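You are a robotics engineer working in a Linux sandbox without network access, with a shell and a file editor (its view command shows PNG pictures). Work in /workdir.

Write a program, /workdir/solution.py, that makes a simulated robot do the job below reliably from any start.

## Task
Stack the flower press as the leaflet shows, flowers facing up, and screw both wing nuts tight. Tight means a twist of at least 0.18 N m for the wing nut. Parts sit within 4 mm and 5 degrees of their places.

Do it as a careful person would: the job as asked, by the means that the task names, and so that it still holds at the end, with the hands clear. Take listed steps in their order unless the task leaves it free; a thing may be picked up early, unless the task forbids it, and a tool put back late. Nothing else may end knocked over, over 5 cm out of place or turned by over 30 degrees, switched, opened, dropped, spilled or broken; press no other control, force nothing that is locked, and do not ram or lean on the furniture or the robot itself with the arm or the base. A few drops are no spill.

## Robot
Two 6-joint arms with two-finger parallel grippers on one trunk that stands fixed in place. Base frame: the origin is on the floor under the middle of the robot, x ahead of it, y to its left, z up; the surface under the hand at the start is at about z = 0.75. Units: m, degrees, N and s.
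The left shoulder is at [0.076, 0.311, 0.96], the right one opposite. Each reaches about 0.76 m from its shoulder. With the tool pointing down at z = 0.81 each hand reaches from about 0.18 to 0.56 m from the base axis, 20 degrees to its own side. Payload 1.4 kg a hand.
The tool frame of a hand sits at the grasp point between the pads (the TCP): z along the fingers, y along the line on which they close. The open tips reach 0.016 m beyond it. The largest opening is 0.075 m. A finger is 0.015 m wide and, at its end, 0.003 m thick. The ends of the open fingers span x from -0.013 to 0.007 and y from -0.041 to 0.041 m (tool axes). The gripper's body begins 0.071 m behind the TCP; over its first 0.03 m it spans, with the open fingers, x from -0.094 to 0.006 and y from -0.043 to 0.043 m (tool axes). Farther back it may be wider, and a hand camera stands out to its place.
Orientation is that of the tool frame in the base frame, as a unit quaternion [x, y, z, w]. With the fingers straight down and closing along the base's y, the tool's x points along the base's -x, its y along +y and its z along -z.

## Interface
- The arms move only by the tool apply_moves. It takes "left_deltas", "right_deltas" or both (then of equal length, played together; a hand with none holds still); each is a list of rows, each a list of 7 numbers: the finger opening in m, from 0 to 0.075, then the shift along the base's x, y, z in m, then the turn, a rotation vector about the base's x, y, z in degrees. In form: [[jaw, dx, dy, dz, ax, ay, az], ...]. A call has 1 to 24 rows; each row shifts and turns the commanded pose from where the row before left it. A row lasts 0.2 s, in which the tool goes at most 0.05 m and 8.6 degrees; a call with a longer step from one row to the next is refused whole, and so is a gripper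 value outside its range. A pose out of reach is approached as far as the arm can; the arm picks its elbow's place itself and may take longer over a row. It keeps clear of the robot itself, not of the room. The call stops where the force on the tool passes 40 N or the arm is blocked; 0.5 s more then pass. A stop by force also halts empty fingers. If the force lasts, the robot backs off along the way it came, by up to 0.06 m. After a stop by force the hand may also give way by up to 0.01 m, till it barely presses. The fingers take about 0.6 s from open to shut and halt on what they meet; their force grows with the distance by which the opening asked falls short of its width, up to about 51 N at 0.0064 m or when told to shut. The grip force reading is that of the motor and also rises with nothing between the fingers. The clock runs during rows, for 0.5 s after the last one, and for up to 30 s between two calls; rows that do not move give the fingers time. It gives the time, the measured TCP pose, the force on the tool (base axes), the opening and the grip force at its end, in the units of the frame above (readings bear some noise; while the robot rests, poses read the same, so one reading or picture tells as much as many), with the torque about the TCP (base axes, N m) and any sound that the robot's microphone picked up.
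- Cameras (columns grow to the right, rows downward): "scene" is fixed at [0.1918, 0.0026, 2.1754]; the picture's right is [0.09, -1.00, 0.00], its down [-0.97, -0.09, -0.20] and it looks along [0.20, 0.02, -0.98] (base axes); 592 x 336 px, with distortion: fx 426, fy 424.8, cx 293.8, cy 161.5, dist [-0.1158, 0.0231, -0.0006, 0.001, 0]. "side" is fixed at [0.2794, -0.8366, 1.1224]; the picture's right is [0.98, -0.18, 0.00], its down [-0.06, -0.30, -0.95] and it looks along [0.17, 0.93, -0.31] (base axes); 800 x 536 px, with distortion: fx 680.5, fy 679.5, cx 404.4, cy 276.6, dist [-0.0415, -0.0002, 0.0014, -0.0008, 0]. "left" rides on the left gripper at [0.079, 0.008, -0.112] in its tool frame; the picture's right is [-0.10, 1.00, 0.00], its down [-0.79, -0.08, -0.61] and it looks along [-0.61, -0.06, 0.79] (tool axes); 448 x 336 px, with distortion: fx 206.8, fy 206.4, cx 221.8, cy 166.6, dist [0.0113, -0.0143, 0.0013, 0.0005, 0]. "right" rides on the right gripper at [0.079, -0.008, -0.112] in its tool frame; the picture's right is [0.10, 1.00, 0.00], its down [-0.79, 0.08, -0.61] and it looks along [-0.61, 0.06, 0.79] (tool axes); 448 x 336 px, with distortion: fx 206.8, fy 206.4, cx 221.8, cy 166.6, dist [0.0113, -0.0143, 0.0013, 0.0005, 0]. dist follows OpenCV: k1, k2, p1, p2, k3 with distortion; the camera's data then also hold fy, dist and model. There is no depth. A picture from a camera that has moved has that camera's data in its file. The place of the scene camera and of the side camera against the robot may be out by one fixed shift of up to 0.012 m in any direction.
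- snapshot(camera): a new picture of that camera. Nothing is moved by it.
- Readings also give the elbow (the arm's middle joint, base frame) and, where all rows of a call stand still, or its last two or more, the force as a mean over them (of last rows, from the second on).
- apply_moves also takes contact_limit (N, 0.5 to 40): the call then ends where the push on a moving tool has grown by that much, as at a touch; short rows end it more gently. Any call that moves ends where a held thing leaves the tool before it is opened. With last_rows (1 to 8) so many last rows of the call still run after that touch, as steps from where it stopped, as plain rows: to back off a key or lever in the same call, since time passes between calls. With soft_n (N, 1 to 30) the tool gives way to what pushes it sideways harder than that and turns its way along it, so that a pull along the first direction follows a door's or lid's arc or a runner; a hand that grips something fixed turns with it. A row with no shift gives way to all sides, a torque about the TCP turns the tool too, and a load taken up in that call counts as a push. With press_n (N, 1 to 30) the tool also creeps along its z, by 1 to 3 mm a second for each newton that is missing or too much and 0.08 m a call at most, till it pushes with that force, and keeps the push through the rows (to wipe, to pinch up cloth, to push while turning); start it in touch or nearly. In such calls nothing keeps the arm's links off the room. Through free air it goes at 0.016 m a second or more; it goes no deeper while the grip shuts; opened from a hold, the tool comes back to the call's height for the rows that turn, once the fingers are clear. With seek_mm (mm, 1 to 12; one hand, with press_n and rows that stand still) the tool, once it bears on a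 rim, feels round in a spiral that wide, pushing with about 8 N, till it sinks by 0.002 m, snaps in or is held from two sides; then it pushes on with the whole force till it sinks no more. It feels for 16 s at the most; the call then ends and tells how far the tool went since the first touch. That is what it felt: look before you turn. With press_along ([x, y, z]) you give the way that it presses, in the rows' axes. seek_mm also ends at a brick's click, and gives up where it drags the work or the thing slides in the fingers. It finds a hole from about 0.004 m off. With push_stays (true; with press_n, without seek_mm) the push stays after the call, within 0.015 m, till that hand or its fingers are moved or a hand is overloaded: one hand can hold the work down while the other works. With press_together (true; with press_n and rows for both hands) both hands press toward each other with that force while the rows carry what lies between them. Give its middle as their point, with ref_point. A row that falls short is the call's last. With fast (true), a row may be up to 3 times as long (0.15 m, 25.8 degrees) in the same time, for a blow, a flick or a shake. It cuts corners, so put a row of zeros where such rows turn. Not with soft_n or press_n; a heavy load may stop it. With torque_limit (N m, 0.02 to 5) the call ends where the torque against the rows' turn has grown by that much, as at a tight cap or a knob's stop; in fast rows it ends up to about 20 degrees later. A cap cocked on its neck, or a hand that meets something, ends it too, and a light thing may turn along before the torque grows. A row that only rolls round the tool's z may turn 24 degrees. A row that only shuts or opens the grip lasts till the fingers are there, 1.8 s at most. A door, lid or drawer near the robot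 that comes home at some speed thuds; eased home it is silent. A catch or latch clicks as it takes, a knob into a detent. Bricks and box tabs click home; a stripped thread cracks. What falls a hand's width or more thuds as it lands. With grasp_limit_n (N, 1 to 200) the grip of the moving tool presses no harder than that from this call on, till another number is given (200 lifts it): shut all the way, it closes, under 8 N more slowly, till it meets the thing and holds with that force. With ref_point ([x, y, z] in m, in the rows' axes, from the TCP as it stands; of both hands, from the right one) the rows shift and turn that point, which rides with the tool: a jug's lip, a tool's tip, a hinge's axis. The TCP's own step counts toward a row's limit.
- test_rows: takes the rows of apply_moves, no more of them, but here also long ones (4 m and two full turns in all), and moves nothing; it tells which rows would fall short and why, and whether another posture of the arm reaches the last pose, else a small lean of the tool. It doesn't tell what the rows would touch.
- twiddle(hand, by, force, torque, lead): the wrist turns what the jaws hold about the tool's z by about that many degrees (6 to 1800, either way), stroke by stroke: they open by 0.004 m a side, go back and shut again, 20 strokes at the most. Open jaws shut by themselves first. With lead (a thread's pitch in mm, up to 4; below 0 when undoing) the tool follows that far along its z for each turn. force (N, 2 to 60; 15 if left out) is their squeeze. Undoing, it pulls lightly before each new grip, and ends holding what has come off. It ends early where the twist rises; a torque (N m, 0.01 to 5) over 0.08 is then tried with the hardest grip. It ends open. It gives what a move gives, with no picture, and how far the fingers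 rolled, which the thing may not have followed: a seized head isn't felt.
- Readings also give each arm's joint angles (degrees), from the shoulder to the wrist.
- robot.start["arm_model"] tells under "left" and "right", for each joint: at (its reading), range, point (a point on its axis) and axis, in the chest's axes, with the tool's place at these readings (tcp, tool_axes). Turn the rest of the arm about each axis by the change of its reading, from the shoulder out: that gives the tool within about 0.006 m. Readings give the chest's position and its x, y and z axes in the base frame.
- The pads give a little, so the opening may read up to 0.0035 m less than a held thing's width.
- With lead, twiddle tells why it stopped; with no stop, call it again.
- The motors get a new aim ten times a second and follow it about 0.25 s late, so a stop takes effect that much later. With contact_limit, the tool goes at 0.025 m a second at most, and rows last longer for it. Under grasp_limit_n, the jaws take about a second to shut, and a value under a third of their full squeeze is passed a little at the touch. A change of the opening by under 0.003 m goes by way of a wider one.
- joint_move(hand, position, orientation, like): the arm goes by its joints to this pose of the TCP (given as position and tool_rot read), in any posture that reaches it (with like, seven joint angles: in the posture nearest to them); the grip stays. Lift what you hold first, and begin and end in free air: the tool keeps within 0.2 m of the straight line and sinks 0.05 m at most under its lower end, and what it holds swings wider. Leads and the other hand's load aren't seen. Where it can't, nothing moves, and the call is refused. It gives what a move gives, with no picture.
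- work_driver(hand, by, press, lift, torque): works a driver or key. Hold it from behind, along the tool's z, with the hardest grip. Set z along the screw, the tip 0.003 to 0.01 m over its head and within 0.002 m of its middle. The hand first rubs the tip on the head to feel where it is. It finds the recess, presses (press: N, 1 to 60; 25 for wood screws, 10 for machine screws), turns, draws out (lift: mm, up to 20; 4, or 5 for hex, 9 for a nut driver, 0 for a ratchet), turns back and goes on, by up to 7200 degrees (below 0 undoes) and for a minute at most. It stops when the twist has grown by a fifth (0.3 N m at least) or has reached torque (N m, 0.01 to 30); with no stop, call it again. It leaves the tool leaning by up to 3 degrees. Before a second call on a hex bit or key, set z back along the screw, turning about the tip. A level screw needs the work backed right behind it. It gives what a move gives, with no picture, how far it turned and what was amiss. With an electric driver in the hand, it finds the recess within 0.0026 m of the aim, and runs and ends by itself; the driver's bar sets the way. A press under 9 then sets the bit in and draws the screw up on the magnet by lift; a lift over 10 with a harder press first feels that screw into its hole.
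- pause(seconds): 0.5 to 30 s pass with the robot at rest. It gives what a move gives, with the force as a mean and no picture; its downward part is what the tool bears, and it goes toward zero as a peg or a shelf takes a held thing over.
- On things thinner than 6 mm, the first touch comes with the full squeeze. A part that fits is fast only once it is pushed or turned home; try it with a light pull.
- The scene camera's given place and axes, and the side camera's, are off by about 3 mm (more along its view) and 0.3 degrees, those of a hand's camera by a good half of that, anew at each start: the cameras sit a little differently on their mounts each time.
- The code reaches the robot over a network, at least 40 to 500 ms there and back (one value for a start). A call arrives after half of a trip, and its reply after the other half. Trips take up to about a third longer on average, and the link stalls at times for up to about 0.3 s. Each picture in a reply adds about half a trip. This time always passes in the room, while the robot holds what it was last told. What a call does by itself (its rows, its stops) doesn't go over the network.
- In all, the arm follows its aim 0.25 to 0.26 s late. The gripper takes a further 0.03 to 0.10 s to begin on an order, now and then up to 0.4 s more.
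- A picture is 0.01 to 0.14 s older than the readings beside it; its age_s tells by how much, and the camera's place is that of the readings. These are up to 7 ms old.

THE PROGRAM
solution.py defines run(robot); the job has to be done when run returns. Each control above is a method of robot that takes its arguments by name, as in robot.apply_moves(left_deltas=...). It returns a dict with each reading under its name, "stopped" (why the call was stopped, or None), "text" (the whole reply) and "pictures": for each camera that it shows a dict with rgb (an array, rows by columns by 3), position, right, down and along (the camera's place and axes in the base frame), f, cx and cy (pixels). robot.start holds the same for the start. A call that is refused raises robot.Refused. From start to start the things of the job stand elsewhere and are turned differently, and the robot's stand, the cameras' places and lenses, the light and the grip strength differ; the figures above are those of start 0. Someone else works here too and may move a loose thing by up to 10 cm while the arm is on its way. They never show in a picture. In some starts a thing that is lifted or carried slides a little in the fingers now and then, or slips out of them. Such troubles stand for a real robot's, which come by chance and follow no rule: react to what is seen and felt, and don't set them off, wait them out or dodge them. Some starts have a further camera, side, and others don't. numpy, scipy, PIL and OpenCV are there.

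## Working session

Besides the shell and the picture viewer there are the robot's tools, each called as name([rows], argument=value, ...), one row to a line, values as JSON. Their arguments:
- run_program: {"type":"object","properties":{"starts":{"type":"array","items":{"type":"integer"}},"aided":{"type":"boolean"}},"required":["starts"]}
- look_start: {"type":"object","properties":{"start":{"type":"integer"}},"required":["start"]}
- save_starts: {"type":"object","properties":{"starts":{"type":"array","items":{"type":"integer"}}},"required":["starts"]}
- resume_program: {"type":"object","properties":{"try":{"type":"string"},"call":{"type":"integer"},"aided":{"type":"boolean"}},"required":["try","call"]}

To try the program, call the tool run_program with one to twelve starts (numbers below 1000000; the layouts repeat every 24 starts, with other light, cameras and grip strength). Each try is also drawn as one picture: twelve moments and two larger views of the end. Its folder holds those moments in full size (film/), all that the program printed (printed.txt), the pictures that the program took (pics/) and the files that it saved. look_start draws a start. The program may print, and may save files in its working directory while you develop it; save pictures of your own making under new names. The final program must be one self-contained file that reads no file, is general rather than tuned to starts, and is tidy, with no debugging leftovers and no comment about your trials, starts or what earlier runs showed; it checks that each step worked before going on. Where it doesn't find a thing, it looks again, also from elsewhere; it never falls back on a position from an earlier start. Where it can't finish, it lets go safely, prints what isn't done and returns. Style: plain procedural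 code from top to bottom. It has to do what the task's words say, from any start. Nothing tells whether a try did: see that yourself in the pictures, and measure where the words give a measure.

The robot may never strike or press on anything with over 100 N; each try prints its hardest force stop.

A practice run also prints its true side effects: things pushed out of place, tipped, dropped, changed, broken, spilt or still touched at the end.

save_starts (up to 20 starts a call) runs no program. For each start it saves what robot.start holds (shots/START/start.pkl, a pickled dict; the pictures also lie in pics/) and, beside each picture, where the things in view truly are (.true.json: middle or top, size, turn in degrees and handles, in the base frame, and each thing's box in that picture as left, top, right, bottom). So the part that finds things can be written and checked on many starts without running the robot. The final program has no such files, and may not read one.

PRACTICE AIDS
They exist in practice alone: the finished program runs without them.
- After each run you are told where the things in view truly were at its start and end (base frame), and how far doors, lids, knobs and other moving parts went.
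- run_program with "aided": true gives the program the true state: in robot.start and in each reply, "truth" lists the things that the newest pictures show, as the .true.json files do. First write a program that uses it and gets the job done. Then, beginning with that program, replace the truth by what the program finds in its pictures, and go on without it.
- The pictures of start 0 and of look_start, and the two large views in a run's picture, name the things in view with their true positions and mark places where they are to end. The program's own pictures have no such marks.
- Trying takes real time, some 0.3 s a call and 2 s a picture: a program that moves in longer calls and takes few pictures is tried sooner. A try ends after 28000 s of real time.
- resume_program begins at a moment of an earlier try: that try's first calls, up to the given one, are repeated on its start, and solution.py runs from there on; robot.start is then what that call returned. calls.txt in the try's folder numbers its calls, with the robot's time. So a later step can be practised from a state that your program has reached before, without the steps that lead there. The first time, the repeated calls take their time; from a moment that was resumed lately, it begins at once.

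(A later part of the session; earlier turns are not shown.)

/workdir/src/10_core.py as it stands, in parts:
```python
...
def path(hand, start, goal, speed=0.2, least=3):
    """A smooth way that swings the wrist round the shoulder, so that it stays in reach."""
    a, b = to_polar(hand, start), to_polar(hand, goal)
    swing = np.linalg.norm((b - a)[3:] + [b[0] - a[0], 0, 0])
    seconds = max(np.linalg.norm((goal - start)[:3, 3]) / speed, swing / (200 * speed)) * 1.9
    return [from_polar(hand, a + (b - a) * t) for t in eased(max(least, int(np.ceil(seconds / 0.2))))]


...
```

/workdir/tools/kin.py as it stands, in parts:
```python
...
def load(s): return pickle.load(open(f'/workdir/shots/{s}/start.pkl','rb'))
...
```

```bash
cd /workdir && cat src/30_calib.py src/40_handle.py src/45_arrange.py
```

```text
# ---------------------------------------------------------------- calibration

def sighting(hand, point, heading, pitch, stand_off):
    """The tool pose from which the camera has a point in the free part of its picture."""
    tool = hang(heading, pitch)
    tool[:3, 3] = point - apply(tool @ state['mount'][hand], np.array([0, -0.38, 0.92]) * stand_off)
    return tool


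def viewpoint(hand, point, heading, pitch, stand_off):
    """A sighting with a heading that counts from the arm's direction, as nearly as the arm reaches it."""
    polar = to_polar(hand, sighting(hand, point, azimuth_of(hand, shift(*point)) + heading, pitch, stand_off))
    polar[2:4] = max(polar[2], TABLE + 0.08), np.clip(polar[3], -100, 100)
    return within_reach(hand, from_polar(hand, polar), 15)


def adjust(sightings, parts, guess):
    """Fit the errors of both arms and the scene camera, and the parts' places, to all sightings."""
    count = len(ERROR_SPREAD)
    spreads = np.concatenate([ERROR_SPREAD, ERROR_SPREAD, spread(9, 0.35), [0.3]]
                             + [spread([20, 20, 0.2], [0.03, 0.03, 5])] * len(parts)
                             + [spread(0.6, 0.1)] * len(sightings))
    own = {'left': np.arange(count), 'right': np.arange(count) + count, 'scene': np.arange(7) + 2 * count}
    first_part = 2 * count + 7
    x = np.r_[guess, np.zeros(len(spreads) - len(guess))]

    def camera_pose(view, values):
        hand, errors = view['camera'], values[:-6]
        if hand not in SIDE:
            return view['given'] @ twist(errors[:6]) @ twist(values[-6:])
        return camera_on(hand, true_pose(hand, view['reading'], errors), errors) @ twist(values[-6:])

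    for rounds in range(3):
        normal, pull = np.diag(spreads ** -2.0), -x / spreads ** 2
        for number, (view, fits) in enumerate(sightings):
            columns = np.r_[own[view['camera']], first_part + 6 * (len(parts) + number) + np.arange(6)]
            camera = camera_pose(view, x[columns])
            if rounds == 0:
                view['slopes'] = np.array([untwist(inverse(camera) @ camera_pose(view, x[columns] + step)) / 1e-5
                                           for step in np.eye(len(columns)) * 1e-5]).T
            for index, fit in fits.items():
                part_columns = first_part + 6 * index + np.arange(6)
                relative = inverse(camera) @ parts[index]['at'] @ twist(x[part_columns])
                slopes, ones, misses = fit['equations'][:, :6], fit['equations'][:, 6], fit['equations'][:, 7]
                misses = misses - slopes @ untwist(inverse(fit['at']) @ view['at'] @ relative)
                misses -= ones * (x[columns[-7]] - view['bloom'])
                rows = np.zeros((len(misses), len(x)))
                rows[:, columns] = -slopes @ adjoint(inverse(relative)) @ view['slopes']
                rows[:, part_columns], rows[:, columns[-7]] = slopes, ones
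                fresh = rounds == 0 and number == len(sightings) - 1
                weight = 1 if fresh else 1 / (1 + misses @ misses / (ones @ ones))
                normal += weight * rows.T @ rows
                pull += weight * rows.T @ misses
        x += np.linalg.solve(normal, pull)
    for hand in SIDE:
        state['errors'][hand] = x[own[hand]]
        state['shift'][hand] = arm_shift(hand, x[own[hand]])
    state['scene_twist'] = x[own['scene'][:6]]
    return x, [{**part, 'at': part['at'] @ twist(x[first_part + 6 * i:][:6])} for i, part in enumerate(parts)]


def sight_parts(view, parts, covers):
    """Each part's own fit in a view whose place is unsure."""
    near = {i: part for i, part in enumerate(parts) if seen(view, project(view, face_points(part))).mean() > 0.2}
    best = {}
    for freedom in (spread(4, 1.2), spread(8, 3), spread(16, 2), spread(12, 4)):
        if len(best) >= 0.6 * len(near):
            break
        correction = search(view, near.values(), view['tool'], freedom)
        bare = without(view, *(apply(correction, body) for body in covers))
        fits = {i: refine(bare, {**part, 'at': correction @ part['at']}, spread(3, 1.2)) for i, part in near.items()}
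        best = max(best, {i: fit for i, fit in fits.items() if sound(fit)}, key=len)
    return best


def calibrate(scene, parts):
    """The joints read some degrees off: learn by how much, from pictures of the parts that lie flat."""
    flat = [part for part in parts if part['kind'] != 'board' and not part['covered']]
    covers = [corners(part, 0.008) for part in parts if part['kind'] == 'board']
    sightings = [(scene, dict(enumerate(flat)))]
    guess, placed = adjust(sightings, flat, [])
    base = next(part for part in flat if part['kind'] == 'base')['at'][:3, 3]
    for hand in SIDE:
        own = sorted((part['at'] for part in flat if part['kind'] != 'base' and part['at'][1, 3] * SIDE[hand] > 0),
                     key=lambda pose: radius_of(hand, pose))
        own = [pose[:3, 3] for pose in own] or [base]
        near, middle, far = own[0], np.mean(own, axis=0), own[-1]
        good = 0
        for point, heading, pitch, stand_off in [
                (middle, 0, 10, 0.33), (near, 85, 0, 0.28), (near, 70, 25, 0.2), (far, 0, 30, 0.24), (near, 0, 0, 0.2),
                (near, -75, 20, 0.2), (middle, -85, 0, 0.28), (base, -45, 10, 0.27), (base, 0, 28, 0.22),
                (base, 45, 10, 0.25)]:
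            travel(hand, viewpoint(hand, point, heading * SIDE[hand], pitch, stand_off), settle=3)
            view = take_view(hand)
            fits = sight_parts(view, placed, covers)
            if fits:
                sightings.append((view, fits))
                guess, placed = adjust(sightings, flat, guess)
                good += 1
        park(hand)
        if good < 6:
            raise Trouble(f'the {hand} camera sees too little of the parts')


# ---------------------------------------------------------------- handling flat parts

def survey():
    """With both arms out of the way, look over the whole table."""
    for hand in SIDE:
        park(hand)
    view = take_view('scene')
    return view, find_parts(view)


def stack_height():
    return sum(SIZE[kind][2] for kind in state['stack'])


def base_part():
    return {'kind': 'base', 'at': state['base']}


def clear_of_press(poses, balls=HAND_BALLS):
    """Whether balls on the hand stay off the bolts and the stack, for an array of tool poses."""
    local = (inverse(state['base']) @ poses)[..., None, :3, :]
    centres = (local[..., :3] @ balls[:, :3, None])[..., 0] + local[..., 3]
    beyond = np.maximum(np.abs(centres) - [0.11, 0.03, BOLT_HEIGHT], 0)
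    return (np.linalg.norm(beyond, axis=-1) > balls[:, 3]).all(-1)


def grip_on(end, pitch, roll):
    """A tool pose in a flat part's frame: the fingers beside it, near the end that is under the camera."""
    depth = 0.0072 + 0.00012 * abs(roll) - 0.004 * abs(np.sin(np.radians(pitch)))
    return turn(end) @ shift(GRIP_X, 0, -depth) @ hang(0, pitch, roll) @ shift(z=-TIP)


def grip_choices(rolls=(0, 4, -4, 8, -8), pitches=(0, 10, -10, 20, 30)):
    """The grips on a flat part, and what speaks against each."""
    choices = list(itertools.product((0, 180), pitches, rolls))
    return (np.array([grip_on(*choice) for choice in choices]),
            np.array([0.12 * abs(pitch) + 0.8 * abs(roll) for _, pitch, roll in choices]))


def comfort(hand, poses, rise):
    """How well a hand reaches poses and the way above them: 0 at best, very low where it does not."""
    margin = np.minimum(ease(hand, poses), ease(hand, shift(z=rise) @ poses))
    return np.where(margin > 0, np.minimum(margin, 14) - 14, -1000)


def look_at(hand, part, freedom, hidden=()):
    """Fit a part in a new picture of a hand's camera; None if it is not there."""
    view = without(take_view(hand), *hidden)
    fit = refine(view, part, freedom)
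    for widen in (1, 2):
        if not sound(fit):
            correction = search(view, [part], part['at'], freedom * widen)
            fit = refine(view, {**part, 'at': correction @ part['at']}, freedom)
    return fit if sound(fit, 0.65) else None


def inspect(hand, part, grip):
    """From above the place of a grip, find just where a part lies."""
    for rise, back in ((0.07, 0.0), (0.12, 0.03)):
        hover = shift(z=rise) @ part['at'] @ grip @ shift(x=back)
        travel(hand, within_reach(hand, hover), jaw=OPEN)
        fit = look_at(hand, part, spread([5, 5, 6], [6, 4, 2]))
        if fit:
            return fit
    raise Trouble(f"the {part['kind']} is not where it was seen")


def close_on(hand, goal, opening, widths):
    """Come down on a thing with open fingers, shut them and check the width of what they hold."""
    move(hand, raised(hand, goal, 0.024), jaw=opening, speed=0.12, settle=1)
    trim(hand, raised(hand, goal, 0.019), 0.002)
    steer(hand, shift(z=0.001) @ goal)
    trim(hand, goal, 0.002)
    if tool_at(hand)[2, 3] > goal[2, 3] + 0.004:
        raise Trouble('the fingers landed on something')
    if not widths[0] < set_jaw(hand, 0.0) < widths[1]:
        raise Trouble('the fingers closed on the wrong width')


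def rise(hand, by, jaw=None):
    move(hand, raised(hand, aim_of(hand), by), speed=0.1, jaw=jaw, settle=1)


def held_fit(view):
    """Find where the flat part sits in the fingers, with the bare table behind it; it may have slid."""
    held = state['held']
    part = {'kind': held['kind'], 'at': view['tool'] @ held['at']}
    if width_of(view['camera']) < 0.045:
        raise Trouble(f"the {held['kind']} slipped out of the fingers")
    freedom = spread([2, 1, 1.5], [1.5, 2, 0.8])
    fit = refine(view, part, freedom, (4, 2.5, 2, 2), GRIP_X)
    if not sound(fit, 0.85):
        correction = search(view, [part], view['tool'], spread([10, 1, 3], [2, 6, 1]), any_colour=True)
        other = refine(view, {**part, 'at': correction @ part['at']}, freedom, pivot=GRIP_X)
        fit = max(fit, other, key=lambda option: np.nansum(option['sides']))
    if not sound(fit, 0.5):
        raise Trouble(f"the {held['kind']} is not seen in the fingers")
    held['at'] = inverse(view['tool']) @ fit['at']
    return fit


def pick_up(hand, part, grip):
    """Take a flat part. In the hand, its x points away from the camera."""
    end = turn(0 if grip[0, 0] < 0 else 180)
    close_on(hand, part['at'] @ grip, 0.07, (0.05, 0.061))
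    state['held'] = {'kind': part['kind'], 'hand': hand, 'from': part['at'] @ end,
                     'at': inverse(tool_at(hand)) @ part['at'] @ end}
    state['held']['at'][1, 3] = (inverse(grip) @ end)[1, 3]
    rise(hand, 0.05)
    held_fit(take_view(hand))


def let_go(hand, opening=0.07):
    set_jaw(hand, opening)
    state['held'] = None
    rise(hand, 0.06)


def put_down(hand, place):
    """Lay the held part at a place."""
    goal = place @ inverse(state['held']['at'])
    travel(hand, raised(hand, goal, 0.03), speed=0.15)
    trim(hand, raised(hand, goal, 0.02), 0.003)
    steer(hand, goal, speed=0.05)
    let_go(hand)


def drag(hand, part, way):
    """Pull a flat part along with the tips of the shut fingers, leaning as far as the reach needs."""
    start = shift(*part['at'][:3, 3])
    leans = itertools.product((25, 35, 42, 48, 54), (80, -80))
    poses = [start @ hang(azimuth_of(hand, start) + side, 0, -np.sign(side) * lean) @ shift(z=-TIP) for lean, side in leans]
    poses = np.array([[pose, shift(*way) @ pose] for pose in poses])
    scores = (comfort(hand, poses, 0.02) - 1000 * ~clear_of_press(poses)).min(1) - 0.1 * np.arange(len(poses))
    if scores.max() < -100:
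        raise Trouble(f"the {part['kind']} is out of reach")
    touch = poses[scores.argmax(), 0]
    travel(hand, raised(hand, touch, 0.03), jaw=0.0)
    trim(hand, raised(hand, touch, 0.012), 0.003)
    pressed = shift(z=-0.013) @ nudge(aim_of(hand), touch, tool_at(hand))
    move(hand, pressed, speed=0.05, settle=1)
    pressed[2, 3] = min(pressed[2, 3], touch[2, 3] - 0.010)
    follow(hand, [shift(*way * t) @ pressed for t in np.linspace(0, 1, int(np.linalg.norm(way) / 0.006) + 2)])
    for _ in range(2):
        left = (touch[:2, 3] + way - tool_at(hand)[:2, 3]) @ way / (way @ way)
        move(hand, shift(*way * max(left, 0)) @ aim_of(hand), speed=0.04, settle=1)
    move(hand, shift(z=0.05) @ tool_at(hand), speed=0.1)
# ---------------------------------------------------------------- making room to work

def bolt_tip(base, side):
    return base @ shift(side * BOLT_X, 0, BOLT_HEIGHT)


def facing_away(hand, bases):
    """Poses of the base, turned so that the bolt at -x is on this hand's side."""
    return np.where(bases[..., 1:2, :1] * SIDE[hand] < 0, bases, bases @ turn(180))


def locate_base(hand):
    """Look at the base from above with a hand's camera."""
    for heading, stand_off in ((0, 0.22), (40, 0.26), (-40, 0.26)):
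        travel(hand, viewpoint(hand, state['base'][:3, 3], heading, 15, stand_off), height=0.88)
        fit = look_at(hand, base_part(), spread([8, 8, 1.5], [0.5, 0.5, 4]), stack_bodies(state['base']))
        if fit:
            state['base'] = level(fit['at'], BASE_TOP)
            return
    raise Trouble('the base is not where it was seen')


def work_costs(bases):
    """What speaks against each place for the base: both hands lay plates on it, and either turns each nut."""
    grips, strains = grip_choices(rolls=(0,), pitches=(0, 10, 20, 30))
    near = grips[:, 0, 3] < 0
    cost = sum((2 * strains[near] - comfort(hand, facing_away(hand, bases)[:, None] @ grips[near], 0.06)).min(1)
               for hand in SIDE) + 200 * np.maximum(np.abs(bases[:, 0, 0]) - 0.45, 0)
    for side in (1, -1):
        tips = bolt_tip(bases, side)[:, :2, 3]
        radius = np.min([np.linalg.norm(tips - (state['shift'][hand][:2, 3] + shoulder(hand)[:2]), axis=1)
                         for hand in SIDE], axis=0)
        cost += 250 * np.maximum(radius - 0.45, 0) + 1000 * np.maximum(radius - 0.52, 0) + 500 * np.maximum(0.3 - radius, 0)
    return cost


def plan_carry(goal):
    """The best way to carry the base by a bolt: its score, the hand, the grip and the pose to reach."""
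    height = stack_height() + 0.004
    options = []
    for hand, side in itertools.product(SIDE, (1, -1)):
        heading = azimuth_of(hand, bolt_tip(state['base'], side)) - yaw_of(state['base'])
        leans = list(itertools.product(range(-75, 76, 15), (0, 15, 28, 38, 45)))
        grips = np.array([shift(side * BOLT_X, 0, height + 0.0004 * max(pitch - 30, 0)) @ hang(heading + sway, pitch)
                          @ shift(z=-TIP) for sway, pitch in leans])
        first = comfort(hand, state['base'] @ grips, 0.03) - [0.1 * pitch + 0.01 * abs(sway) for sway, pitch in leans]
        for end in (goal, goal @ turn(180)):
            scores = first + comfort(hand, end @ grips, 0.05) - 0.06 * abs(wrap(yaw_of(end) - yaw_of(state['base'])))
            options.append((scores.max(), hand, grips[scores.argmax()], end))
    return max(options, key=lambda option: option[0])


def choose_work_place(bare):
    """The place for the base that suits the work best, and what speaks against it."""
    places, gaps = free_places('base', bare, 0.011)
    middle = (places[:, 0, 3] < 0.6) & (np.abs(places[:, 1, 3]) < 0.25)
    places, gaps = places[middle], gaps[middle]
    turned = np.abs(wrap(np.degrees(np.arctan2(places[:, 1, 0], places[:, 0, 0])) - yaw_of(state['base']), 180))
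    costs = (work_costs(places) + 300 * np.maximum(0.03 - gaps, 0) + 0.03 * turned
             + 15 * np.linalg.norm(places[:, :2, 3] - state['base'][:2, 3], axis=1))
    for index in np.argsort(costs)[:200:5]:
        if plan_carry(places[index])[0] > -100:
            return places[index], costs[index]
    raise Trouble('there is no place for the base that both hands reach')


def carry_base(goal):
    """Lift the base by one of its bolts, over whatever stands in the way, and set it down at a goal."""
    _, hand, grip, end = plan_carry(goal)
    travel(hand, raised(hand, state['base'] @ grip, 0.075), height=0.88, jaw=OPEN)
    fit = look_at(hand, base_part(), spread([6, 6, 1.5], [0.5, 0.5, 3]), stack_bodies(state['base']))
    if not fit:
        raise Trouble('the base is not where it was seen')
    state['base'] = level(fit['at'], BASE_TOP)
    close_on(hand, state['base'] @ grip, 0.04, (0.0015, 0.009))
    grip = inverse(state['base']) @ tool_at(hand)
    state['held'] = {'kind': 'base', 'hand': hand}
    rise(hand, 0.06)
    move(hand, raised(hand, end @ grip, 0.06), speed=0.08, settle=2)
    for height in (0.025, 0.018, 0.0):
        steer(hand, shift(z=height) @ end @ grip, speed=0.04)
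    trim(hand, end @ grip, 0.003)
    state['base'] = level(tool_at(hand) @ inverse(grip), BASE_TOP)
    move(hand, shift(z=-0.002) @ tool_at(hand), speed=0.05)
    let_go(hand, 0.04)
    locate_base(hand)


def pull_closer(hand, part, others):
    """Drag a part across its length toward the arm, as far as it is needed and the way is free."""
    across = part['at'][:2, 1] * np.sign(part['at'][:2, 1] @ (shoulder(hand)[:2] - part['at'][:2, 3]))
    way = 0.0
    while way < 0.3:
        moved = {**part, 'at': shift(*across * (way + 0.005)) @ part['at']}
        if radius_of(hand, moved['at']) < 0.44 or any(overlap(moved, other, 0.022) > 0 for other in others):
            break
        way += 0.005
    if way > 0.01:
        drag(hand, part, across * way)
    return way > 0.01


def clear_board(board, bare):
    """Take the board off the blotters and lay it on the bare table."""
    hand = 'right' if board['at'][1, 3] < 0.1 else 'left'
    travel(hand, viewpoint(hand, board['at'][:3, 3], 0, 20, 0.22), jaw=OPEN)
    board = look_at(hand, board, spread([6, 6, 8], [8, 5, 2])) or board
    places, gaps = free_places('board', bare, 0.016)
    costs = 300 * np.maximum(0.035 - gaps, 0) + 20 * np.abs(places[:, 1, 3] + 0.45)
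    order = np.argsort(costs)[:1500]
    places, costs = np.r_[places[order], places[order] @ turn(180)], np.tile(costs[order], 2)
    grips, strains = grip_choices(rolls=(0, 5, -5, 10, -10))
    first = comfort(hand, board['at'] @ grips, 0.02) - strains + 100 * ((board['at'] @ grips)[:, 2, 3] - TABLE)
    first -= 1000 * ~clear_of_press(board['at'] @ grips)
    if first.max() < -100:
        drag(hand, board, 0.06 * (shoulder(hand)[:2] - board['at'][:2, 3]) / radius_of(hand, board['at']))
        return
    scores = first + comfort(hand, places[:, None] @ grips, 0.03) - costs[:, None]
    place, grip = np.unravel_index(scores.argmax(), scores.shape)
    if scores.max() < -100:
        raise Trouble('there is no free place for the board')
    pick_up(hand, inspect(hand, board, grips[grip]), grips[grip])
    put_down(hand, places[place] @ turn(0 if grips[grip][0, 0] < 0 else 180))
```

```bash
cd /workdir && cat src/50_stack.py src/95_dev.py; for f in probes/hooks.py probes/arr.py probes/stk.py probes/small.py tools/build.sh tools/ed.py tools/dev.py tools/pics.py tools/small0.py; do echo "#### $f"; cat $f; done
```

```text
# ---------------------------------------------------------------- putting a hole over a bolt

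def next_aim(misses, clearance):
    """The likeliest place for a hole to drop on its bolt, given the measured places where it did not."""
    grid = np.stack(np.meshgrid(*[np.linspace(-0.004, 0.004, 33)] * 2), -1)
    odds = 1 / (1 + (grid ** 2).sum(-1) / 0.0012 ** 2) ** 2
    for miss in misses:
        odds *= 1 - 0.7 * np.exp(-(((grid - miss) ** 2).sum(-1) / clearance ** 2) ** 2)
    return grid.reshape(-1, 2)[ndimage.gaussian_filter(odds, 3).argmax()]


def peck(hand, low, stroke):
    """Go up, round and straight down to a pose. On the same way, friction leaves about the same error."""
    high = shift(z=stroke) @ low
    aside = shift(*turn(azimuth_of(hand, low))[:2, :2] @ (-0.005, 0.005))
    move(hand, shift(z=high[2, 3] - aim_of(hand)[2, 3]) @ aim_of(hand), aside @ high, high, low, speed=0.06, settle=1)


def find_bolt(hand, gap_now, clearance, depth):
    """Peck at a bolt until the held thing's hole sinks over it, by up to depth.

    gap_now() measures the way from the bolt's tip to the hole. The first peck ends in the air.
    """
    centred = shift(*-gap_now()) @ aim_of(hand)
    peck(hand, shift(z=0.006) @ centred, 0.016)
    centred = shift(*-gap_now()) @ aim_of(hand)
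    misses = []
    for attempt in range(20):
        aim = next_aim(misses, clearance)
        peck(hand, shift(*aim, -depth) @ centred, depth + 0.012)
        gap = gap_now()
        if gap[2] < 0.001 - depth / 2 and np.linalg.norm(gap[:2]) < 0.004:
            return
        misses.append(gap[:2])
        centred = shift(*(aim - gap[:2]) * max(0.3, 1 / (attempt + 1.4))) @ centred
    raise Trouble(f"the {state['held']['kind']} does not go on the bolt")


# ---------------------------------------------------------------- stacking

def stack_bodies(base):
    """The corners of a box round what is stacked on the base."""
    if not state['stack']:
        return []
    length, width, _ = SIZE[state['stack'][-1]]
    box = itertools.product((-length / 2, length / 2), (-width / 2, width / 2), (0, stack_height()))
    return [apply(base, np.array(list(box)) * [1.01, 1.04, 1])]


def see_base(view, guess, *hidden):
    """The base's pose in a close view, apart from what hides it."""
    freedom = spread([4, 4, 1.5], [0.4, 0.4, 1.5])
    for widen in (0, 1, 2):
        if widen:
            guess = search(without(view, *hidden), [{'kind': 'base', 'at': guess}], guess,
                           spread([6 * widen, 6 * widen, 1], [0.3, 0.3, 3])) @ guess
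        fit = refine(without(view, *hidden, *stack_bodies(guess), margin=2), {'kind': 'base', 'at': guess}, freedom)
        if sound(fit, 0.75 - 0.07 * widen):
            return fit['at']
    raise Trouble('the base is not where it was seen')


def watch_far_bolt(hand):
    """Bring a hand's camera to look in along the base at the far bolt; gives the base as it sees it."""
    tip = bolt_tip(state['base'], 1)
    leans = list(itertools.product(range(-70, 71, 10), (-45, -35)))
    poses = np.array([sighting(hand, tip[:3, 3], yaw_of(tip) + aside, pitch, 0.21) for aside, pitch in leans])
    scores = comfort(hand, poses, 0.02) - [0.2 * (abs(aside) + pitch) for aside, pitch in leans]
    travel(hand, within_reach(hand, poses[scores.argmax()]), height=0.9, jaw=OPEN)
    return see_base(take_view(hand), state['base'])


def held_over_base(hand):
    """The held part's pose on the base, as its own hand's camera sees the near ends of both."""
    view, held = take_view(hand), state['held']
    part = refine(view, {'kind': held['kind'], 'at': view['tool'] @ held['at']}, spread([1, 0.4, 0.5], [0.5, 0.5, 0.4]),
                  (3, 2, 2), GRIP_X)
    if width_of(hand) < 0.045 or not np.nanmax(part['sides'][[1, 4]]) > 0.6:
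        raise Trouble(f"the {held['kind']} slid in the fingers")
    state['base'] = see_base(view, level(state['base'], BASE_TOP), corners(part, 0.001))
    return inverse(state['base']) @ part['at']


def seen_from_far_end(hand, kind, pose):
    """Make a part's pose on the base exact at the far end, with the watching hand's camera."""
    view = take_view(hand)
    part = {'kind': kind, 'at': state['watched'] @ pose}
    state['watched'] = see_base(view, state['watched'], corners(part, 0.003))
    part['at'] = state['watched'] @ pose
    freedom = spread([0.4, 0.5, 1.5], [1.5, 2, 1])
    starts = [part['at'] @ shift(-BOLT_X) @ spin(1, -tilt) @ turn(yaw) @ shift(BOLT_X)
              for tilt in np.radians([0, 3, -3, 7, 11]) for yaw in (0, 1.5, -1.5)]
    fits = [refine(view, {**part, 'at': start}, freedom, (4, 2.5, 2), -BOLT_X) for start in starts]
    fit = max(fits, key=lambda fit: np.nansum(fit['sides'] * [1, 0, 0.5, 0.5, 1]))
    if not fit['sides'][0] > 0.6:
        raise Trouble(f'the far end of the {kind} is not seen')
    return inverse(state['watched']) @ fit['at']


def hole_gaps(kind, pose):
    """The ways from the near and the far bolt's tip to the holes in a part's underside."""
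    return np.array([apply(pose, (x, 0, -SIZE[kind][2])) - (x, 0, BOLT_HEIGHT) for x in (-BOLT_X, BOLT_X)])


def hole_pose(kind, height, tilt=3.5):
    """A part's pose on the base with its near hole at a height over the bolt's tip and its far end raised."""
    return shift(-BOLT_X, 0, BOLT_HEIGHT + height) @ spin(1, -np.radians(tilt)) @ shift(BOLT_X, 0, SIZE[kind][2])


def lay_on_bolts(hand):
    """Thread the held part on the near bolt, then on the far one, and let it down."""
    kind, watcher = state['held']['kind'], PARTNER[hand]

    def measure():
        return seen_from_far_end(watcher, kind, held_over_base(hand))

    def corrected(pose, wanted):
        goal = state['base'] @ wanted @ inverse(state['base'] @ pose) @ tool_at(hand)
        return nudge(aim_of(hand), goal, tool_at(hand))

    state['watched'] = watch_far_bolt(watcher)
    beside = shift(y=-0.085 * SIDE[hand]) @ hole_pose(kind, 0.03)
    travel(hand, state['base'] @ beside @ inverse(state['held']['at']), 0.85, speed=0.15)
    held_fit(take_view(hand))
    move(hand, corrected(held_over_base(hand), hole_pose(kind, 0.022)), speed=0.1, settle=1)
    move(hand, corrected(measure(), hole_pose(kind, 0.014)), speed=0.08, settle=1)
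    find_bolt(hand, lambda: state['base'][:3, :3] @ hole_gaps(kind, held_over_base(hand))[0], 0.001, 0.007)

    pose = measure()
    for attempt in range(10):
        if hole_gaps(kind, pose)[1, 2] < -0.0045:
            break
        if attempt:
            move(hand, shift(z=0.016) @ aim_of(hand), speed=0.05, settle=1)
            pose = measure()
        if hole_gaps(kind, pose)[0, 2] > -0.001:
            raise Trouble(f'the {kind} came off the near bolt')
        above = corrected(pose, hole_pose(kind, hole_gaps(kind, pose)[0, 2]))
        below = shift(z=-0.019 - hole_gaps(kind, pose)[0, 2] - 0.003 * bool(attempt)) @ above
        move(hand, above, below, speed=0.04, settle=1)
        pose = measure()
    else:
        raise Trouble(f'the {kind} does not go on the far bolt')

    lowest = stack_height() - BOLT_HEIGHT + max(0.0095 - SIZE[kind][2], 0.001)
    move(hand, corrected(pose, hole_pose(kind, min(lowest, hole_gaps(kind, pose)[0, 2]), tilt=1)), speed=0.04, settle=1)
    let_go(hand)
    check_top(hand, kind)


def check_top(hand, kind):
    """Make sure from both ends that a part lies flat and square on the stack, and count it in."""
    seat = shift(z=stack_height() + SIZE[kind][2])
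    view = take_view(hand)
    base = level(state['base'], BASE_TOP)
    base = see_base(view, base, corners({'kind': kind, 'at': base @ seat}, 0.002))
    state['base'] = level(base, BASE_TOP)
    near = refine(view, {'kind': kind, 'at': base @ seat}, spread([1.5, 1, 0.5], [0.2, 0.2, 0.4]), (3, 2, 2))
    far = hole_gaps(kind, seen_from_far_end(PARTNER[hand], kind, seat))[1] - hole_gaps(kind, seat)[1]
    if not near['sides'][1] > 0.4 or np.abs(far[:2]).max() > 0.004 or far[2] > 0.012:
        raise Trouble(f'the {kind} does not lie flat on the stack')
    state['stack'].append(kind)


def plan_transfer(hand, part):
    """The best grip for taking a part to the bolts: its score, the grip, and the base turned to match."""
    grips, strains = grip_choices()
    ends = np.array([turn(0 if grip[0, 0] < 0 else 180) for grip in grips])
    first = comfort(hand, part['at'] @ grips, 0.015) - strains - 1000 * ~clear_of_press(part['at'] @ grips)
    base = facing_away(hand, state['base'])
    scores = first + 1.5 * comfort(hand, base @ shift(z=stack_height() + 0.01) @ ends @ grips, 0.05)
    return scores.max(), grips[scores.argmax()], base


def stack_part(kind):
    """Find the nearest part of a kind, pull it into reach if need be, and put it on the bolts."""
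    for _ in range(4):
        _, parts = survey()
        loose = [part for part in parts if part['kind'] != 'base' and overlap(part, base_part()) < 0.5]
        choices = [(hand, part) for hand in SIDE for part in loose if part['kind'] == kind]
        if not choices:
            raise Trouble(f'no {kind} is to be seen')
        hand, part = min(choices, key=lambda choice: radius_of(choice[0], choice[1]['at']))
        score, grip, base = plan_transfer(hand, part)
        if score > -9 or radius_of(hand, part['at']) < 0.47 or not pull_closer(
                hand, part, [other for other in parts if other is not part]):
            break
    if score < -100:
        raise Trouble(f'the {kind} is out of reach')
    state['base'] = base
    pick_up(hand, inspect(hand, part, grip), grip)
    lay_on_bolts(hand)
# ---- development hooks
import pickle, sys, time
sys.path.insert(0,'/workdir/tools')
from dev import kind_of
LOG=[]; DEV={'calls':0}
def say(*a): print('[%d %.0fs]'%(DEV['calls'],state['reply']['t']),*a,flush=True)
def mm(x): return (np.asarray(x)*1000).round(1).tolist()
def tw(x): return mm(x[:3])+np.degrees(x[3:]).round(2).tolist()
class Tap:
    def __init__(s,robot): s.r=robot; s.start=robot.start; s.Refused=robot.Refused
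    def snapshot(s,camera):
        o=s.r.snapshot(camera=camera); DEV['calls']+=1; DEV['truth']=o.get('truth')
        LOG.append(dict(cam=camera,pic=o['pictures'][camera],truth=o.get('truth'),call=DEV['calls'],tag=sys._getframe(2).f_code.co_name,
                        r={k:v for k,v in state['reply'].items() if k not in('pictures','text','arm_model')},errors=dict(state['errors']),scene_twist=state['scene_twist'],extra=__import__('copy').deepcopy({k:state.get(k) for k in('base','watched','held','stack','wall','near_edge','nuts')})))
        return o
    def __getattr__(s,n):
        def f(**k):
            o=getattr(s.r,n)(**k); DEV['calls']+=1
            for l in o['text'].split('\n'):
                if any(w in l for w in('ound','heard','thud','click','crack')): say('SOUND',l[:150])
            if o['stopped']: say('STOP',o['stopped'])
            return o
        return f
def save_log(): pickle.dump(dict(log=LOG,mount=state['mount']),open('log.pkl','wb'))
def checkpoint(name):
    move('left',aim_of('left'))
    pickle.dump(({k:v for k,v in state.items() if k not in('robot','reply')},DEV['calls']),open('ck_%s.pkl'%name,'wb')); say('checkpoint',name)
def restore(robot,path):
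    s,DEV['calls']=pickle.load(open(path,'rb')); state.update(s,robot=Tap(robot),reply=robot.start)
def true_things(kind): return [t for t in DEV['truth'] or [] if kind_of(t)==kind]
def vs_truth(part):
    T=true_things(part['kind'])
    if not T: return None
    t=min(T,key=lambda t:np.linalg.norm(part['at'][:2,3]-t['centre'][:2])); z=.765 if part['kind']=='base' else t['centre'][2]+t['size'][2]/2
    return mm(part['at'][:3,3]-[*t['centre'][:2],z])+[round(wrap(yaw_of(part['at'])-t['yaw'],180),1)]
#### probes/hooks.py
def show_parts(parts): say([(p['kind'],int(p['covered'])) for p in parts])
_la=look_at
def look_at(hand,part,freedom,hidden=()):
    f=_la(hand,part,freedom,hidden); say('look',hand,part['kind'],f and ('%.2f'%f['fit'],tw(untwist(inverse(part['at'])@f['at'])))); return f
_hb=held_over_base
def held_over_base(hand):
    p=_hb(hand); say('own',mm(hole_gaps(state['held']['kind'],p)),'lag',mm((tool_at(hand)-aim_of(hand))[:3,3])); return p
_sf=seen_from_far_end
def seen_from_far_end(hand,kind,pose):
    p=_sf(hand,kind,pose); T=[t for t in true_things(kind) if np.linalg.norm(t['centre'][:2]-state['base'][:2,3])<.03]
    say('   far',mm(hole_gaps(kind,p)),T and max(T,key=lambda t:t['centre'][2])['foot_top_z']); return p
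_pt=plan_transfer
def plan_transfer(hand,part):
    o=_pt(hand,part); say('plan',hand,part['kind'],'r %.3f score %.1f'%(radius_of(hand,part['at']),o[0]),to_polar(hand,part['at']@o[1])[3:].round()); return o
_dr=drag
def drag(hand,part,way): say('drag',part['kind'],mm(way)); _dr(hand,part,way)
#### probes/arr.py
def show_parts(parts): say([(p['kind'],int(p['covered'])) for p in parts])
_la=look_at
def look_at(hand,part,freedom,hidden=()):
    f=_la(hand,part,freedom,hidden); say('look',hand,part['kind'],f and ('%.2f'%f['fit'],tw(untwist(inverse(part['at'])@f['at'])),vs_truth(f))); return f
_pc=plan_carry
def run(robot):
    begin(Tap(robot))
    try:
        scene,parts=survey(); find_edges(scene); scene,parts=survey(); show_parts(parts)
        calibrate(scene,parts)
        scene,parts=survey(); state['base']=level(next(p for p in parts if p['kind']=='base')['at'],.765)
        state['nuts']=[shift(*t['centre'][:2],TABLE) for t in true_things('nut')]
        checkpoint('cal')
        board=next(p for p in parts if p['kind']=='board')
        bare=bare_table(scene); t0=time.process_time()
        goal,cost=choose_work_place(bare|footprint(base_part(),.012)|footprint(board,.012)); say('goal',mm(goal[:2,3]),yaw_of(goal),cost,'cpu',time.process_time()-t0)
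        clear_board(board,bare&~footprint({'kind':'base','at':goal},.02))
        scene,parts=survey(); show_parts(parts)
        goal,cost=choose_work_place(bare_table(scene)|footprint(base_part(),.012)); say('goal',mm(goal[:2,3]),yaw_of(goal),cost)
        carry_base(goal); say('base',mm(state['base'][:2,3]),yaw_of(state['base']))
        scene,parts=survey(); show_parts(parts); checkpoint('arr')
    finally: save_log()
#### probes/stk.py
def run(robot):
    restore(robot,CK)
    try:
        for kind in LEAFLET_ORDER[len(state['stack']):STOP]: stack_part(kind); checkpoint('s%d'%len(state['stack']))
    finally: save_log()
#### probes/small.py
def run(robot):
    begin(Tap(robot))
    try:
        scene,parts=survey(); find_edges(scene); scene,parts=survey()
        calibrate(scene,parts)
        scene,parts=survey(); state['base']=level(next(p for p in parts if p['kind']=='base')['at'],.765)
        print(len(parts),'parts')
        checkpoint('cal'); T=DEV['truth']
        for t in [t for t in robot.start['truth'] if kind_of(t)=='nut']+[t for t in robot.start['truth'] if kind_of(t)=='washer'][:1]:
            p=shift(*t['centre']); hand=min(SIDE,key=lambda h:radius_of(h,p)); park(PARTNER[hand])
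            travel(hand,viewpoint(hand,p[:3,3],0,15,.26),height=.88); take_view(hand)
            travel(hand,viewpoint(hand,p[:3,3],50*SIDE[hand],10,.18),height=.88); take_view(hand)
            az=azimuth_of(hand,p); yaw=t['yaw']+(90 if kind_of(t)=='washer' else 0)
            g=p@hang(az+wrap(yaw-az,180))@shift(z=-.011)
            if ease(hand,g)>0 and clear_of_press(g):
                travel(hand,raised(hand,g,.04),height=.86,jaw=.04); take_view(hand)
                move(hand,shift(z=.004)@g,speed=.1,settle=1); take_view(hand); rise(hand,.08,OPEN)
    finally: save_log()
#### tools/build.sh
#!/bin/bash
# build.sh probe [python line]: dev build with hooks; build.sh final: plain
cd /workdir
if [ "$1" = final ]; then cat src/[0-8]*.py > solution.py; else cat src/[0-8]*.py src/95_dev.py probes/hooks.py $1 > solution.py; echo "$2" >> solution.py; fi
python3 -m py_compile solution.py; wc -l solution.py
#### tools/ed.py
def sub(path,old,new,count=1):
    s=open(path).read(); assert old in s,(path,old); open(path,'w').write(s.replace(old,new,count))
def swap(path,name,new):
    """replace top-level def name by new text"""
    import re
    s=open(path).read(); m=re.search(r'^def %s\(.*?(?=^\S|\Z)'%name,s.replace('\ndef %s('%name,'\ndef %s('%name),re.S|re.M)
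    a=s.index('def %s('%name) if s.startswith('def %s('%name) else s.index('\ndef %s('%name)+1
    m=re.search(r'^\S',s[a+1:][s[a+1:].index('\n'):],re.M); b=len(s) if not m else a+1+s[a+1:].index('\n')+m.start()
    open(path,'w').write(s[:a]+(new.strip('\n')+'\n\n\n' if new.strip() else '')+s[b:])
#### tools/dev.py
import sys,glob,time,pickle,json; sys.path.insert(0,'/workdir/tools')
import kin
def source(): return ''.join(open(f).read() for f in sorted(glob.glob('/workdir/src/[0-8]*.py')))
def kind_of(t):
    n=t['name']; return n.split()[0] if 'blotter' in n else 'rest' if n=='drying rest' else 'wrest' if n=='washer rest' else n.split()[-1]
class Fake:
    class Refused(Exception): pass
    def __init__(s,start): s.start=start
    def snapshot(s,camera): return s.start
def overlay(G,view,parts,scale=2,colour=(0,0,255),im=None):
    import cv2,numpy as np
    if im is None:
        im=view['image'][...,::-1].copy(); im[view['clear']<.5]*=.6; im=cv2.resize(im.astype(np.uint8),None,fx=scale,fy=scale,interpolation=cv2.INTER_CUBIC)
    for p in parts:
        for u in G['project'](view,G['apply'](p['at'],G['outline'](p['kind'])[0])):
            if abs(u).max()<3000: cv2.circle(im,tuple((((u+.5)*scale-.5)*16).astype(int)),16,colour,-1,cv2.LINE_AA,4)
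    return im
class Rep:
    """replay log entries"""
    def __init__(s,G,run):
        s.G=G; d=pickle.load(open(f'/workdir/runs/{run}/log.pkl','rb')); s.L=d['log']; s.start=kin.load(0); G['begin'](s); G['state']['mount']=d['mount']
    def view(s,i):
        G=s.G; st=G['state']; e=s.e=s.L[i]; st['reply']=e['r']; st['errors']=e['errors']; st['scene_twist']=e['scene_twist']; st.update(e.get('extra',{}))
        st['shift']={h:G['arm_shift'](h,st['errors'][h]) for h in st['errors']}
        return G['take_view'](e['cam'])
    def call(s,c): return s.view([i for i,e in enumerate(s.L) if e['call']==c][0])
    def snapshot(s,camera): return {'pictures':{camera:s.e['pic']}}
#### tools/pics.py
import sys,pickle,numpy as np,cv2
# pics.py run cols scale idx...
run,cols,sc=sys.argv[1],int(sys.argv[2]),float(sys.argv[3]); L=pickle.load(open(f'/workdir/runs/{run}/log.pkl','rb'))['log']
idx=[]
for a in sys.argv[4:]:
    if ':' in a: idx+=list(range(len(L)))[slice(*[int(x) if x else None for x in a.split(':')])]
    elif a[0]=='c': lo,hi=(a[1:].split('-')*2)[:2]; idx+=[i for i,e in enumerate(L) if int(lo)<=e['call']<=int(hi)]
    else: idx.append(int(a)%len(L))
ims=[]
for i in idx:
    im=cv2.resize(L[i]['pic']['rgb'][...,::-1],(int(448*sc),int(336*sc)),interpolation=cv2.INTER_CUBIC if sc>1 else cv2.INTER_AREA)
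    cv2.putText(im,'%d c%d %s %s'%(i,L[i]['call'],L[i]['cam'][0],L[i]['tag']),(3,im.shape[0]-5),0,.45,(0,255,255),1); ims.append(im)
while len(ims)%cols: ims.append(ims[0]*0)
cv2.imwrite('/workdir/view/a.png',np.vstack([np.hstack(ims[i:i+cols]) for i in range(0,len(ims),cols)]))
#### tools/small0.py
import pickle,numpy as np,sys,cv2
sys.path.insert(0,'tools'); import dev
exec(dev.source())
rows=[]
for s in (1,4,5,6,7,8,9,10,12,15):
    R=dev.Rep(globals(),'021_start%d'%s); tiles=[]
    for i,e in enumerate(R.L):
        if e['tag']!='run': continue
        v=R.view(i); T=[t for t in e['truth'] if dev.kind_of(t) in('nut','washer')]
        if not T: continue
        t=min(T,key=lambda t:np.linalg.norm(project(v,np.array(t['centre']))-[222,100])); x,y=project(v,np.array(t['centre'])).round().astype(int)
        p=cv2.copyMakeBorder(e['pic']['rgb'][...,::-1],60,60,60,60,0)[y+27:y+93,x+27:x+93]
        if p.shape[:2]!=(66,66): continue
        p=cv2.resize(p,None,fx=2,fy=2,interpolation=cv2.INTER_CUBIC); cv2.putText(p,'%d/%d'%(s,i),(2,12),0,.4,(0,255,255)); tiles.append(p)
    while len(tiles)<12: tiles.append(tiles[0]*0)
    rows.append(np.hstack(tiles))
cv2.imwrite('view/a.png',np.vstack(rows))
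```

View /workdir/view/a.png

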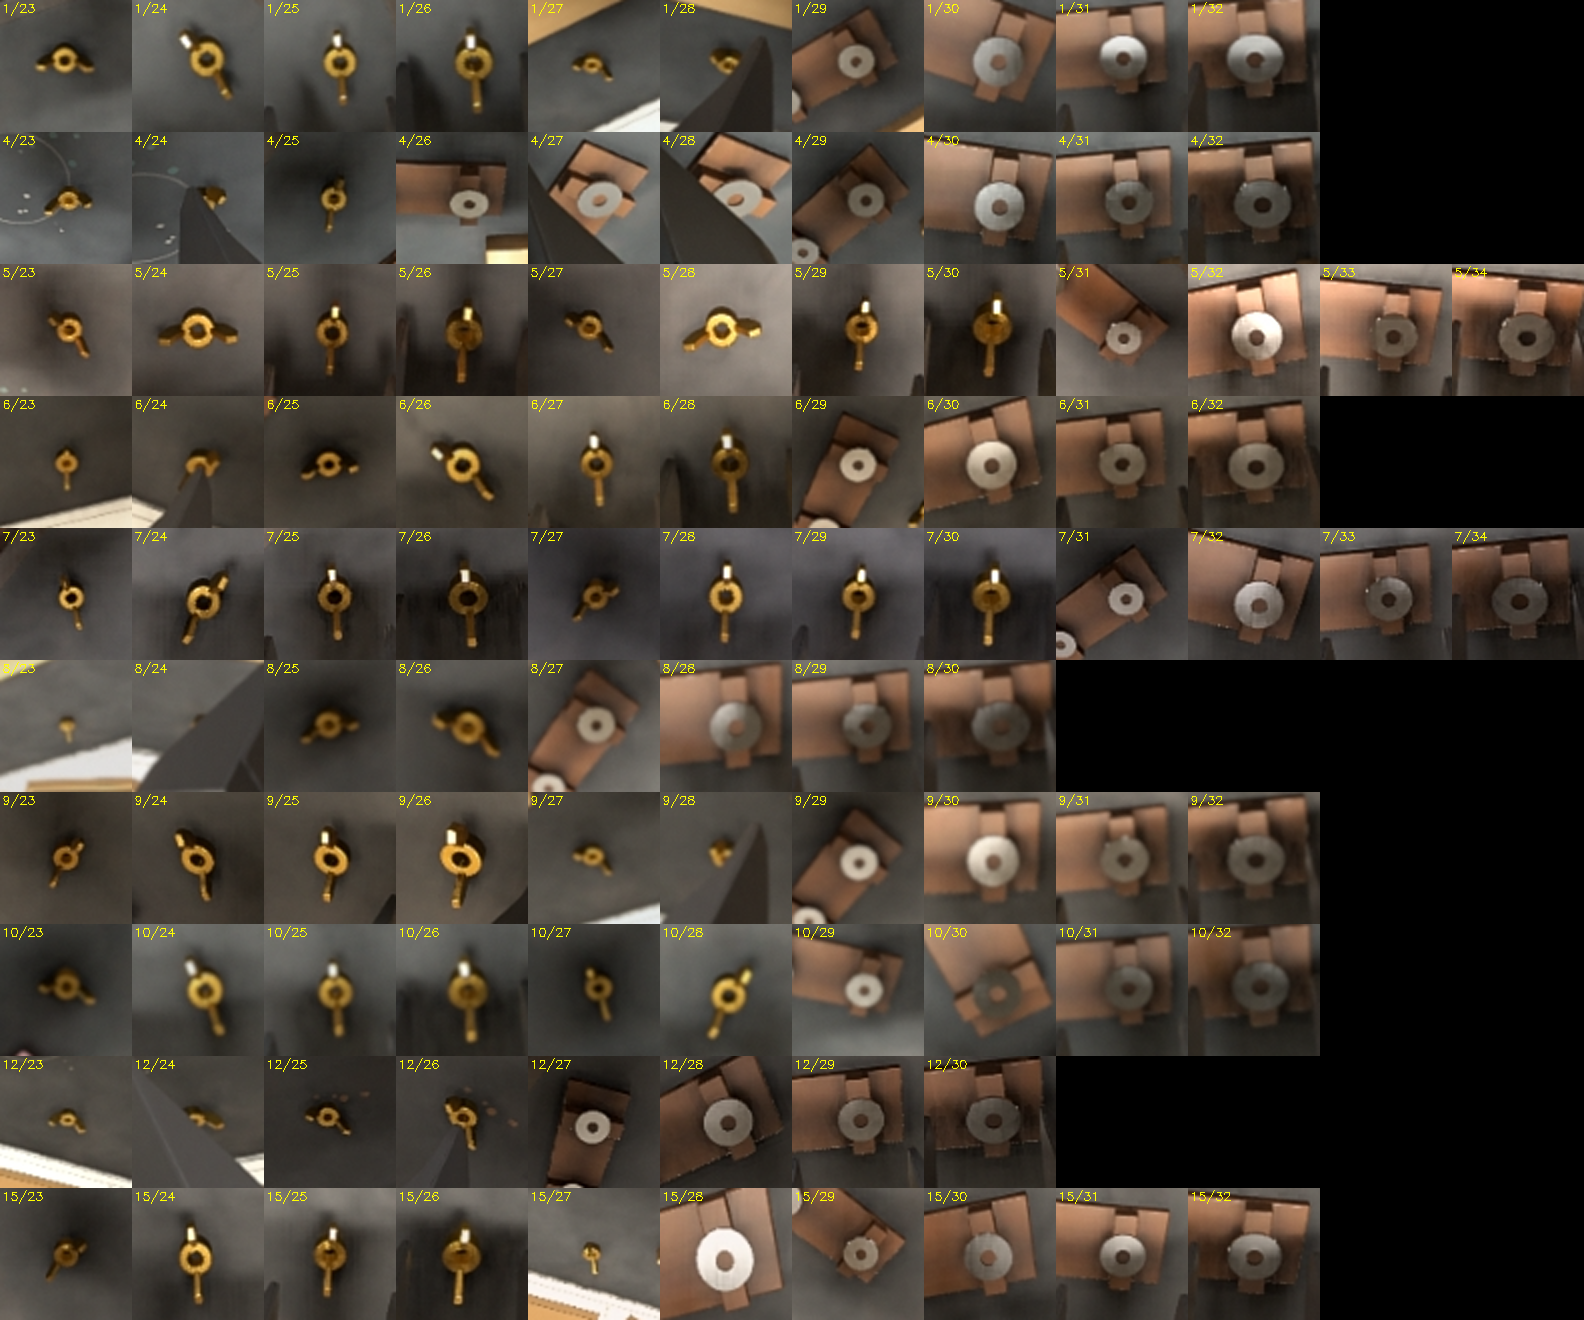

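```bash
cd /workdir && ls; ls runs; ls tools; python3 - <<'E'
import json
T=json.load(open('shots/2/pics/000_scene.true.json')) if __import__('os').path.exists('shots/2/pics/000_scene.true.json') else None
import glob
print(glob.glob('shots/2/*'),glob.glob('shots/2/pics/*'))
if T:
    T=T if isinstance(T,list) else T.get('things',T)
    for t in T:
        if 'nut' in t['name'] or 'washer' in t['name'] or 'base' in t['name']: print(t)
E
```

```text
__pycache__
pics
probes
runs
shots
solution.py
src
start0
tools
view
003_start0
004_start10
005_start10
006_start10
007_start10
008_start10
009_start10
010_start10
010_start3
011_start0
011_start13
011_start25
012_start13
013_start0
013_start10
013_start13
013_start2
014_start2
015_start13
015_start2
016_start2
017_start2
018_start2
019_start2
020_start2
021_start1
021_start10
021_start12
021_start15
021_start4
021_start5
021_start6
021_start7
021_start8
021_start9
__pycache__
build.sh
cal0.py
cal1.py
cal2.py
cal3.py
dev.py
ed.py
far0.py
far1.py
far2.py
fit0.py
geo.py
kin.py
last.sh
lib0.py
lib1.py
mont.py
nut0.py
nut1.py
pics.py
plan0.py
plan1.py
play1.py
play2.py
play3.py
plot0.py
small0.py
tab0.py
vis0.py
wall0.py
['shots/2/start.pkl', 'shots/2/pics'] ['shots/2/pics/000_scene.png', 'shots/2/pics/000_left.json', 'shots/2/pics/000_left.png', 'shots/2/pics/000_side.true.json', 'shots/2/pics/000_scene.json', 'shots/2/pics/000_scene.true.json', 'shots/2/pics/000_right.true.json', 'shots/2/pics/000_right.png', 'shots/2/pics/000_left.true.json', 'shots/2/pics/000_side.json', 'shots/2/pics/000_right.json', 'shots/2/pics/000_side.png']
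{'name': 'press base', 'centre': [0.54, 0.025, 0.778], 'size': [0.22, 0.08, 0.055], 'yaw': -106.0, 'tilt': 0, 'foot_top_z': [0.75, 0.805], 'box': [251, 174, 324, 233]}
{'name': 'washer', 'centre': [0.399, 0.064, 0.764], 'size': [0.02, 0.02, 0.002], 'yaw': -104.0, 'tilt': 0, 'foot_top_z': [0.763, 0.765]}
{'name': 'washer', 'centre': [0.386, 0.014, 0.764], 'size': [0.02, 0.02, 0.002], 'yaw': -104.0, 'tilt': 0, 'foot_top_z': [0.763, 0.765]}
{'name': 'wing nut', 'centre': [0.361, -0.105, 0.758], 'size': [0.033, 0.014, 0.017], 'yaw': -82.0, 'tilt': 0, 'foot_top_z': [0.75, 0.767], 'box': [261, 140, 271, 144]}
{'name': 'wing nut', 'centre': [0.647, 0.122, 0.758], 'size': [0.033, 0.014, 0.017], 'yaw': -128.0, 'tilt': 0, 'foot_top_z': [0.75, 0.767]}
{'name': 'washer rest', 'centre': [0.393, 0.039, 0.756], 'size': [0.09, 0.036, 0.013], 'yaw': -104.0, 'tilt': 0, 'foot_top_z': [0.75, 0.763], 'box': [291, 152, 320, 174]}
```

```bash
cd /workdir && python3 tools/pics.py 020_start2 2 1.6 c404-900 2>&1 | tail -3; python3 - <<'E'
import pickle
L=pickle.load(open('/workdir/runs/020_start2/log.pkl','rb'))['log']
for i,e in enumerate(L):
    if e['call']>=404: print(i,e['call'],e['cam'],e['tag'])
E
ls runs/020_start2; tail -5 runs/020_start2/calls.txt | cut -c1-200
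```

```text
121 409 scene survey
122 411 right look_at
123 420 right pick_up
124 423 left watch_far_bolt
125 426 right lay_on_bolts
126 427 right held_over_base
127 429 right held_over_base
128 430 left seen_from_far_end
129 432 right held_over_base
130 434 right held_over_base
131 436 right held_over_base
132 437 right held_over_base
133 438 left seen_from_far_end
134 440 right held_over_base
135 441 left seen_from_far_end
136 445 right check_top
137 446 left seen_from_far_end
calls.txt
ck_s1.pkl
ck_s2.pkl
ck_s3.pkl
ck_s4.pkl
ck_s5.pkl
ck_s6.pkl
ck_s7.pkl
film
film.png
log.pkl
pics
printed.txt
solution.py
442 1011.4 s apply_moves
443 1012.8 s apply_moves
444 1015.1 s apply_moves
445 1015.7 s snapshot
446 1016.5 s snapshot
```

```bash
cd /workdir && python3 tools/pics.py 020_start2 2 1.7 121 131 136 137
```

```text
(no output)
```

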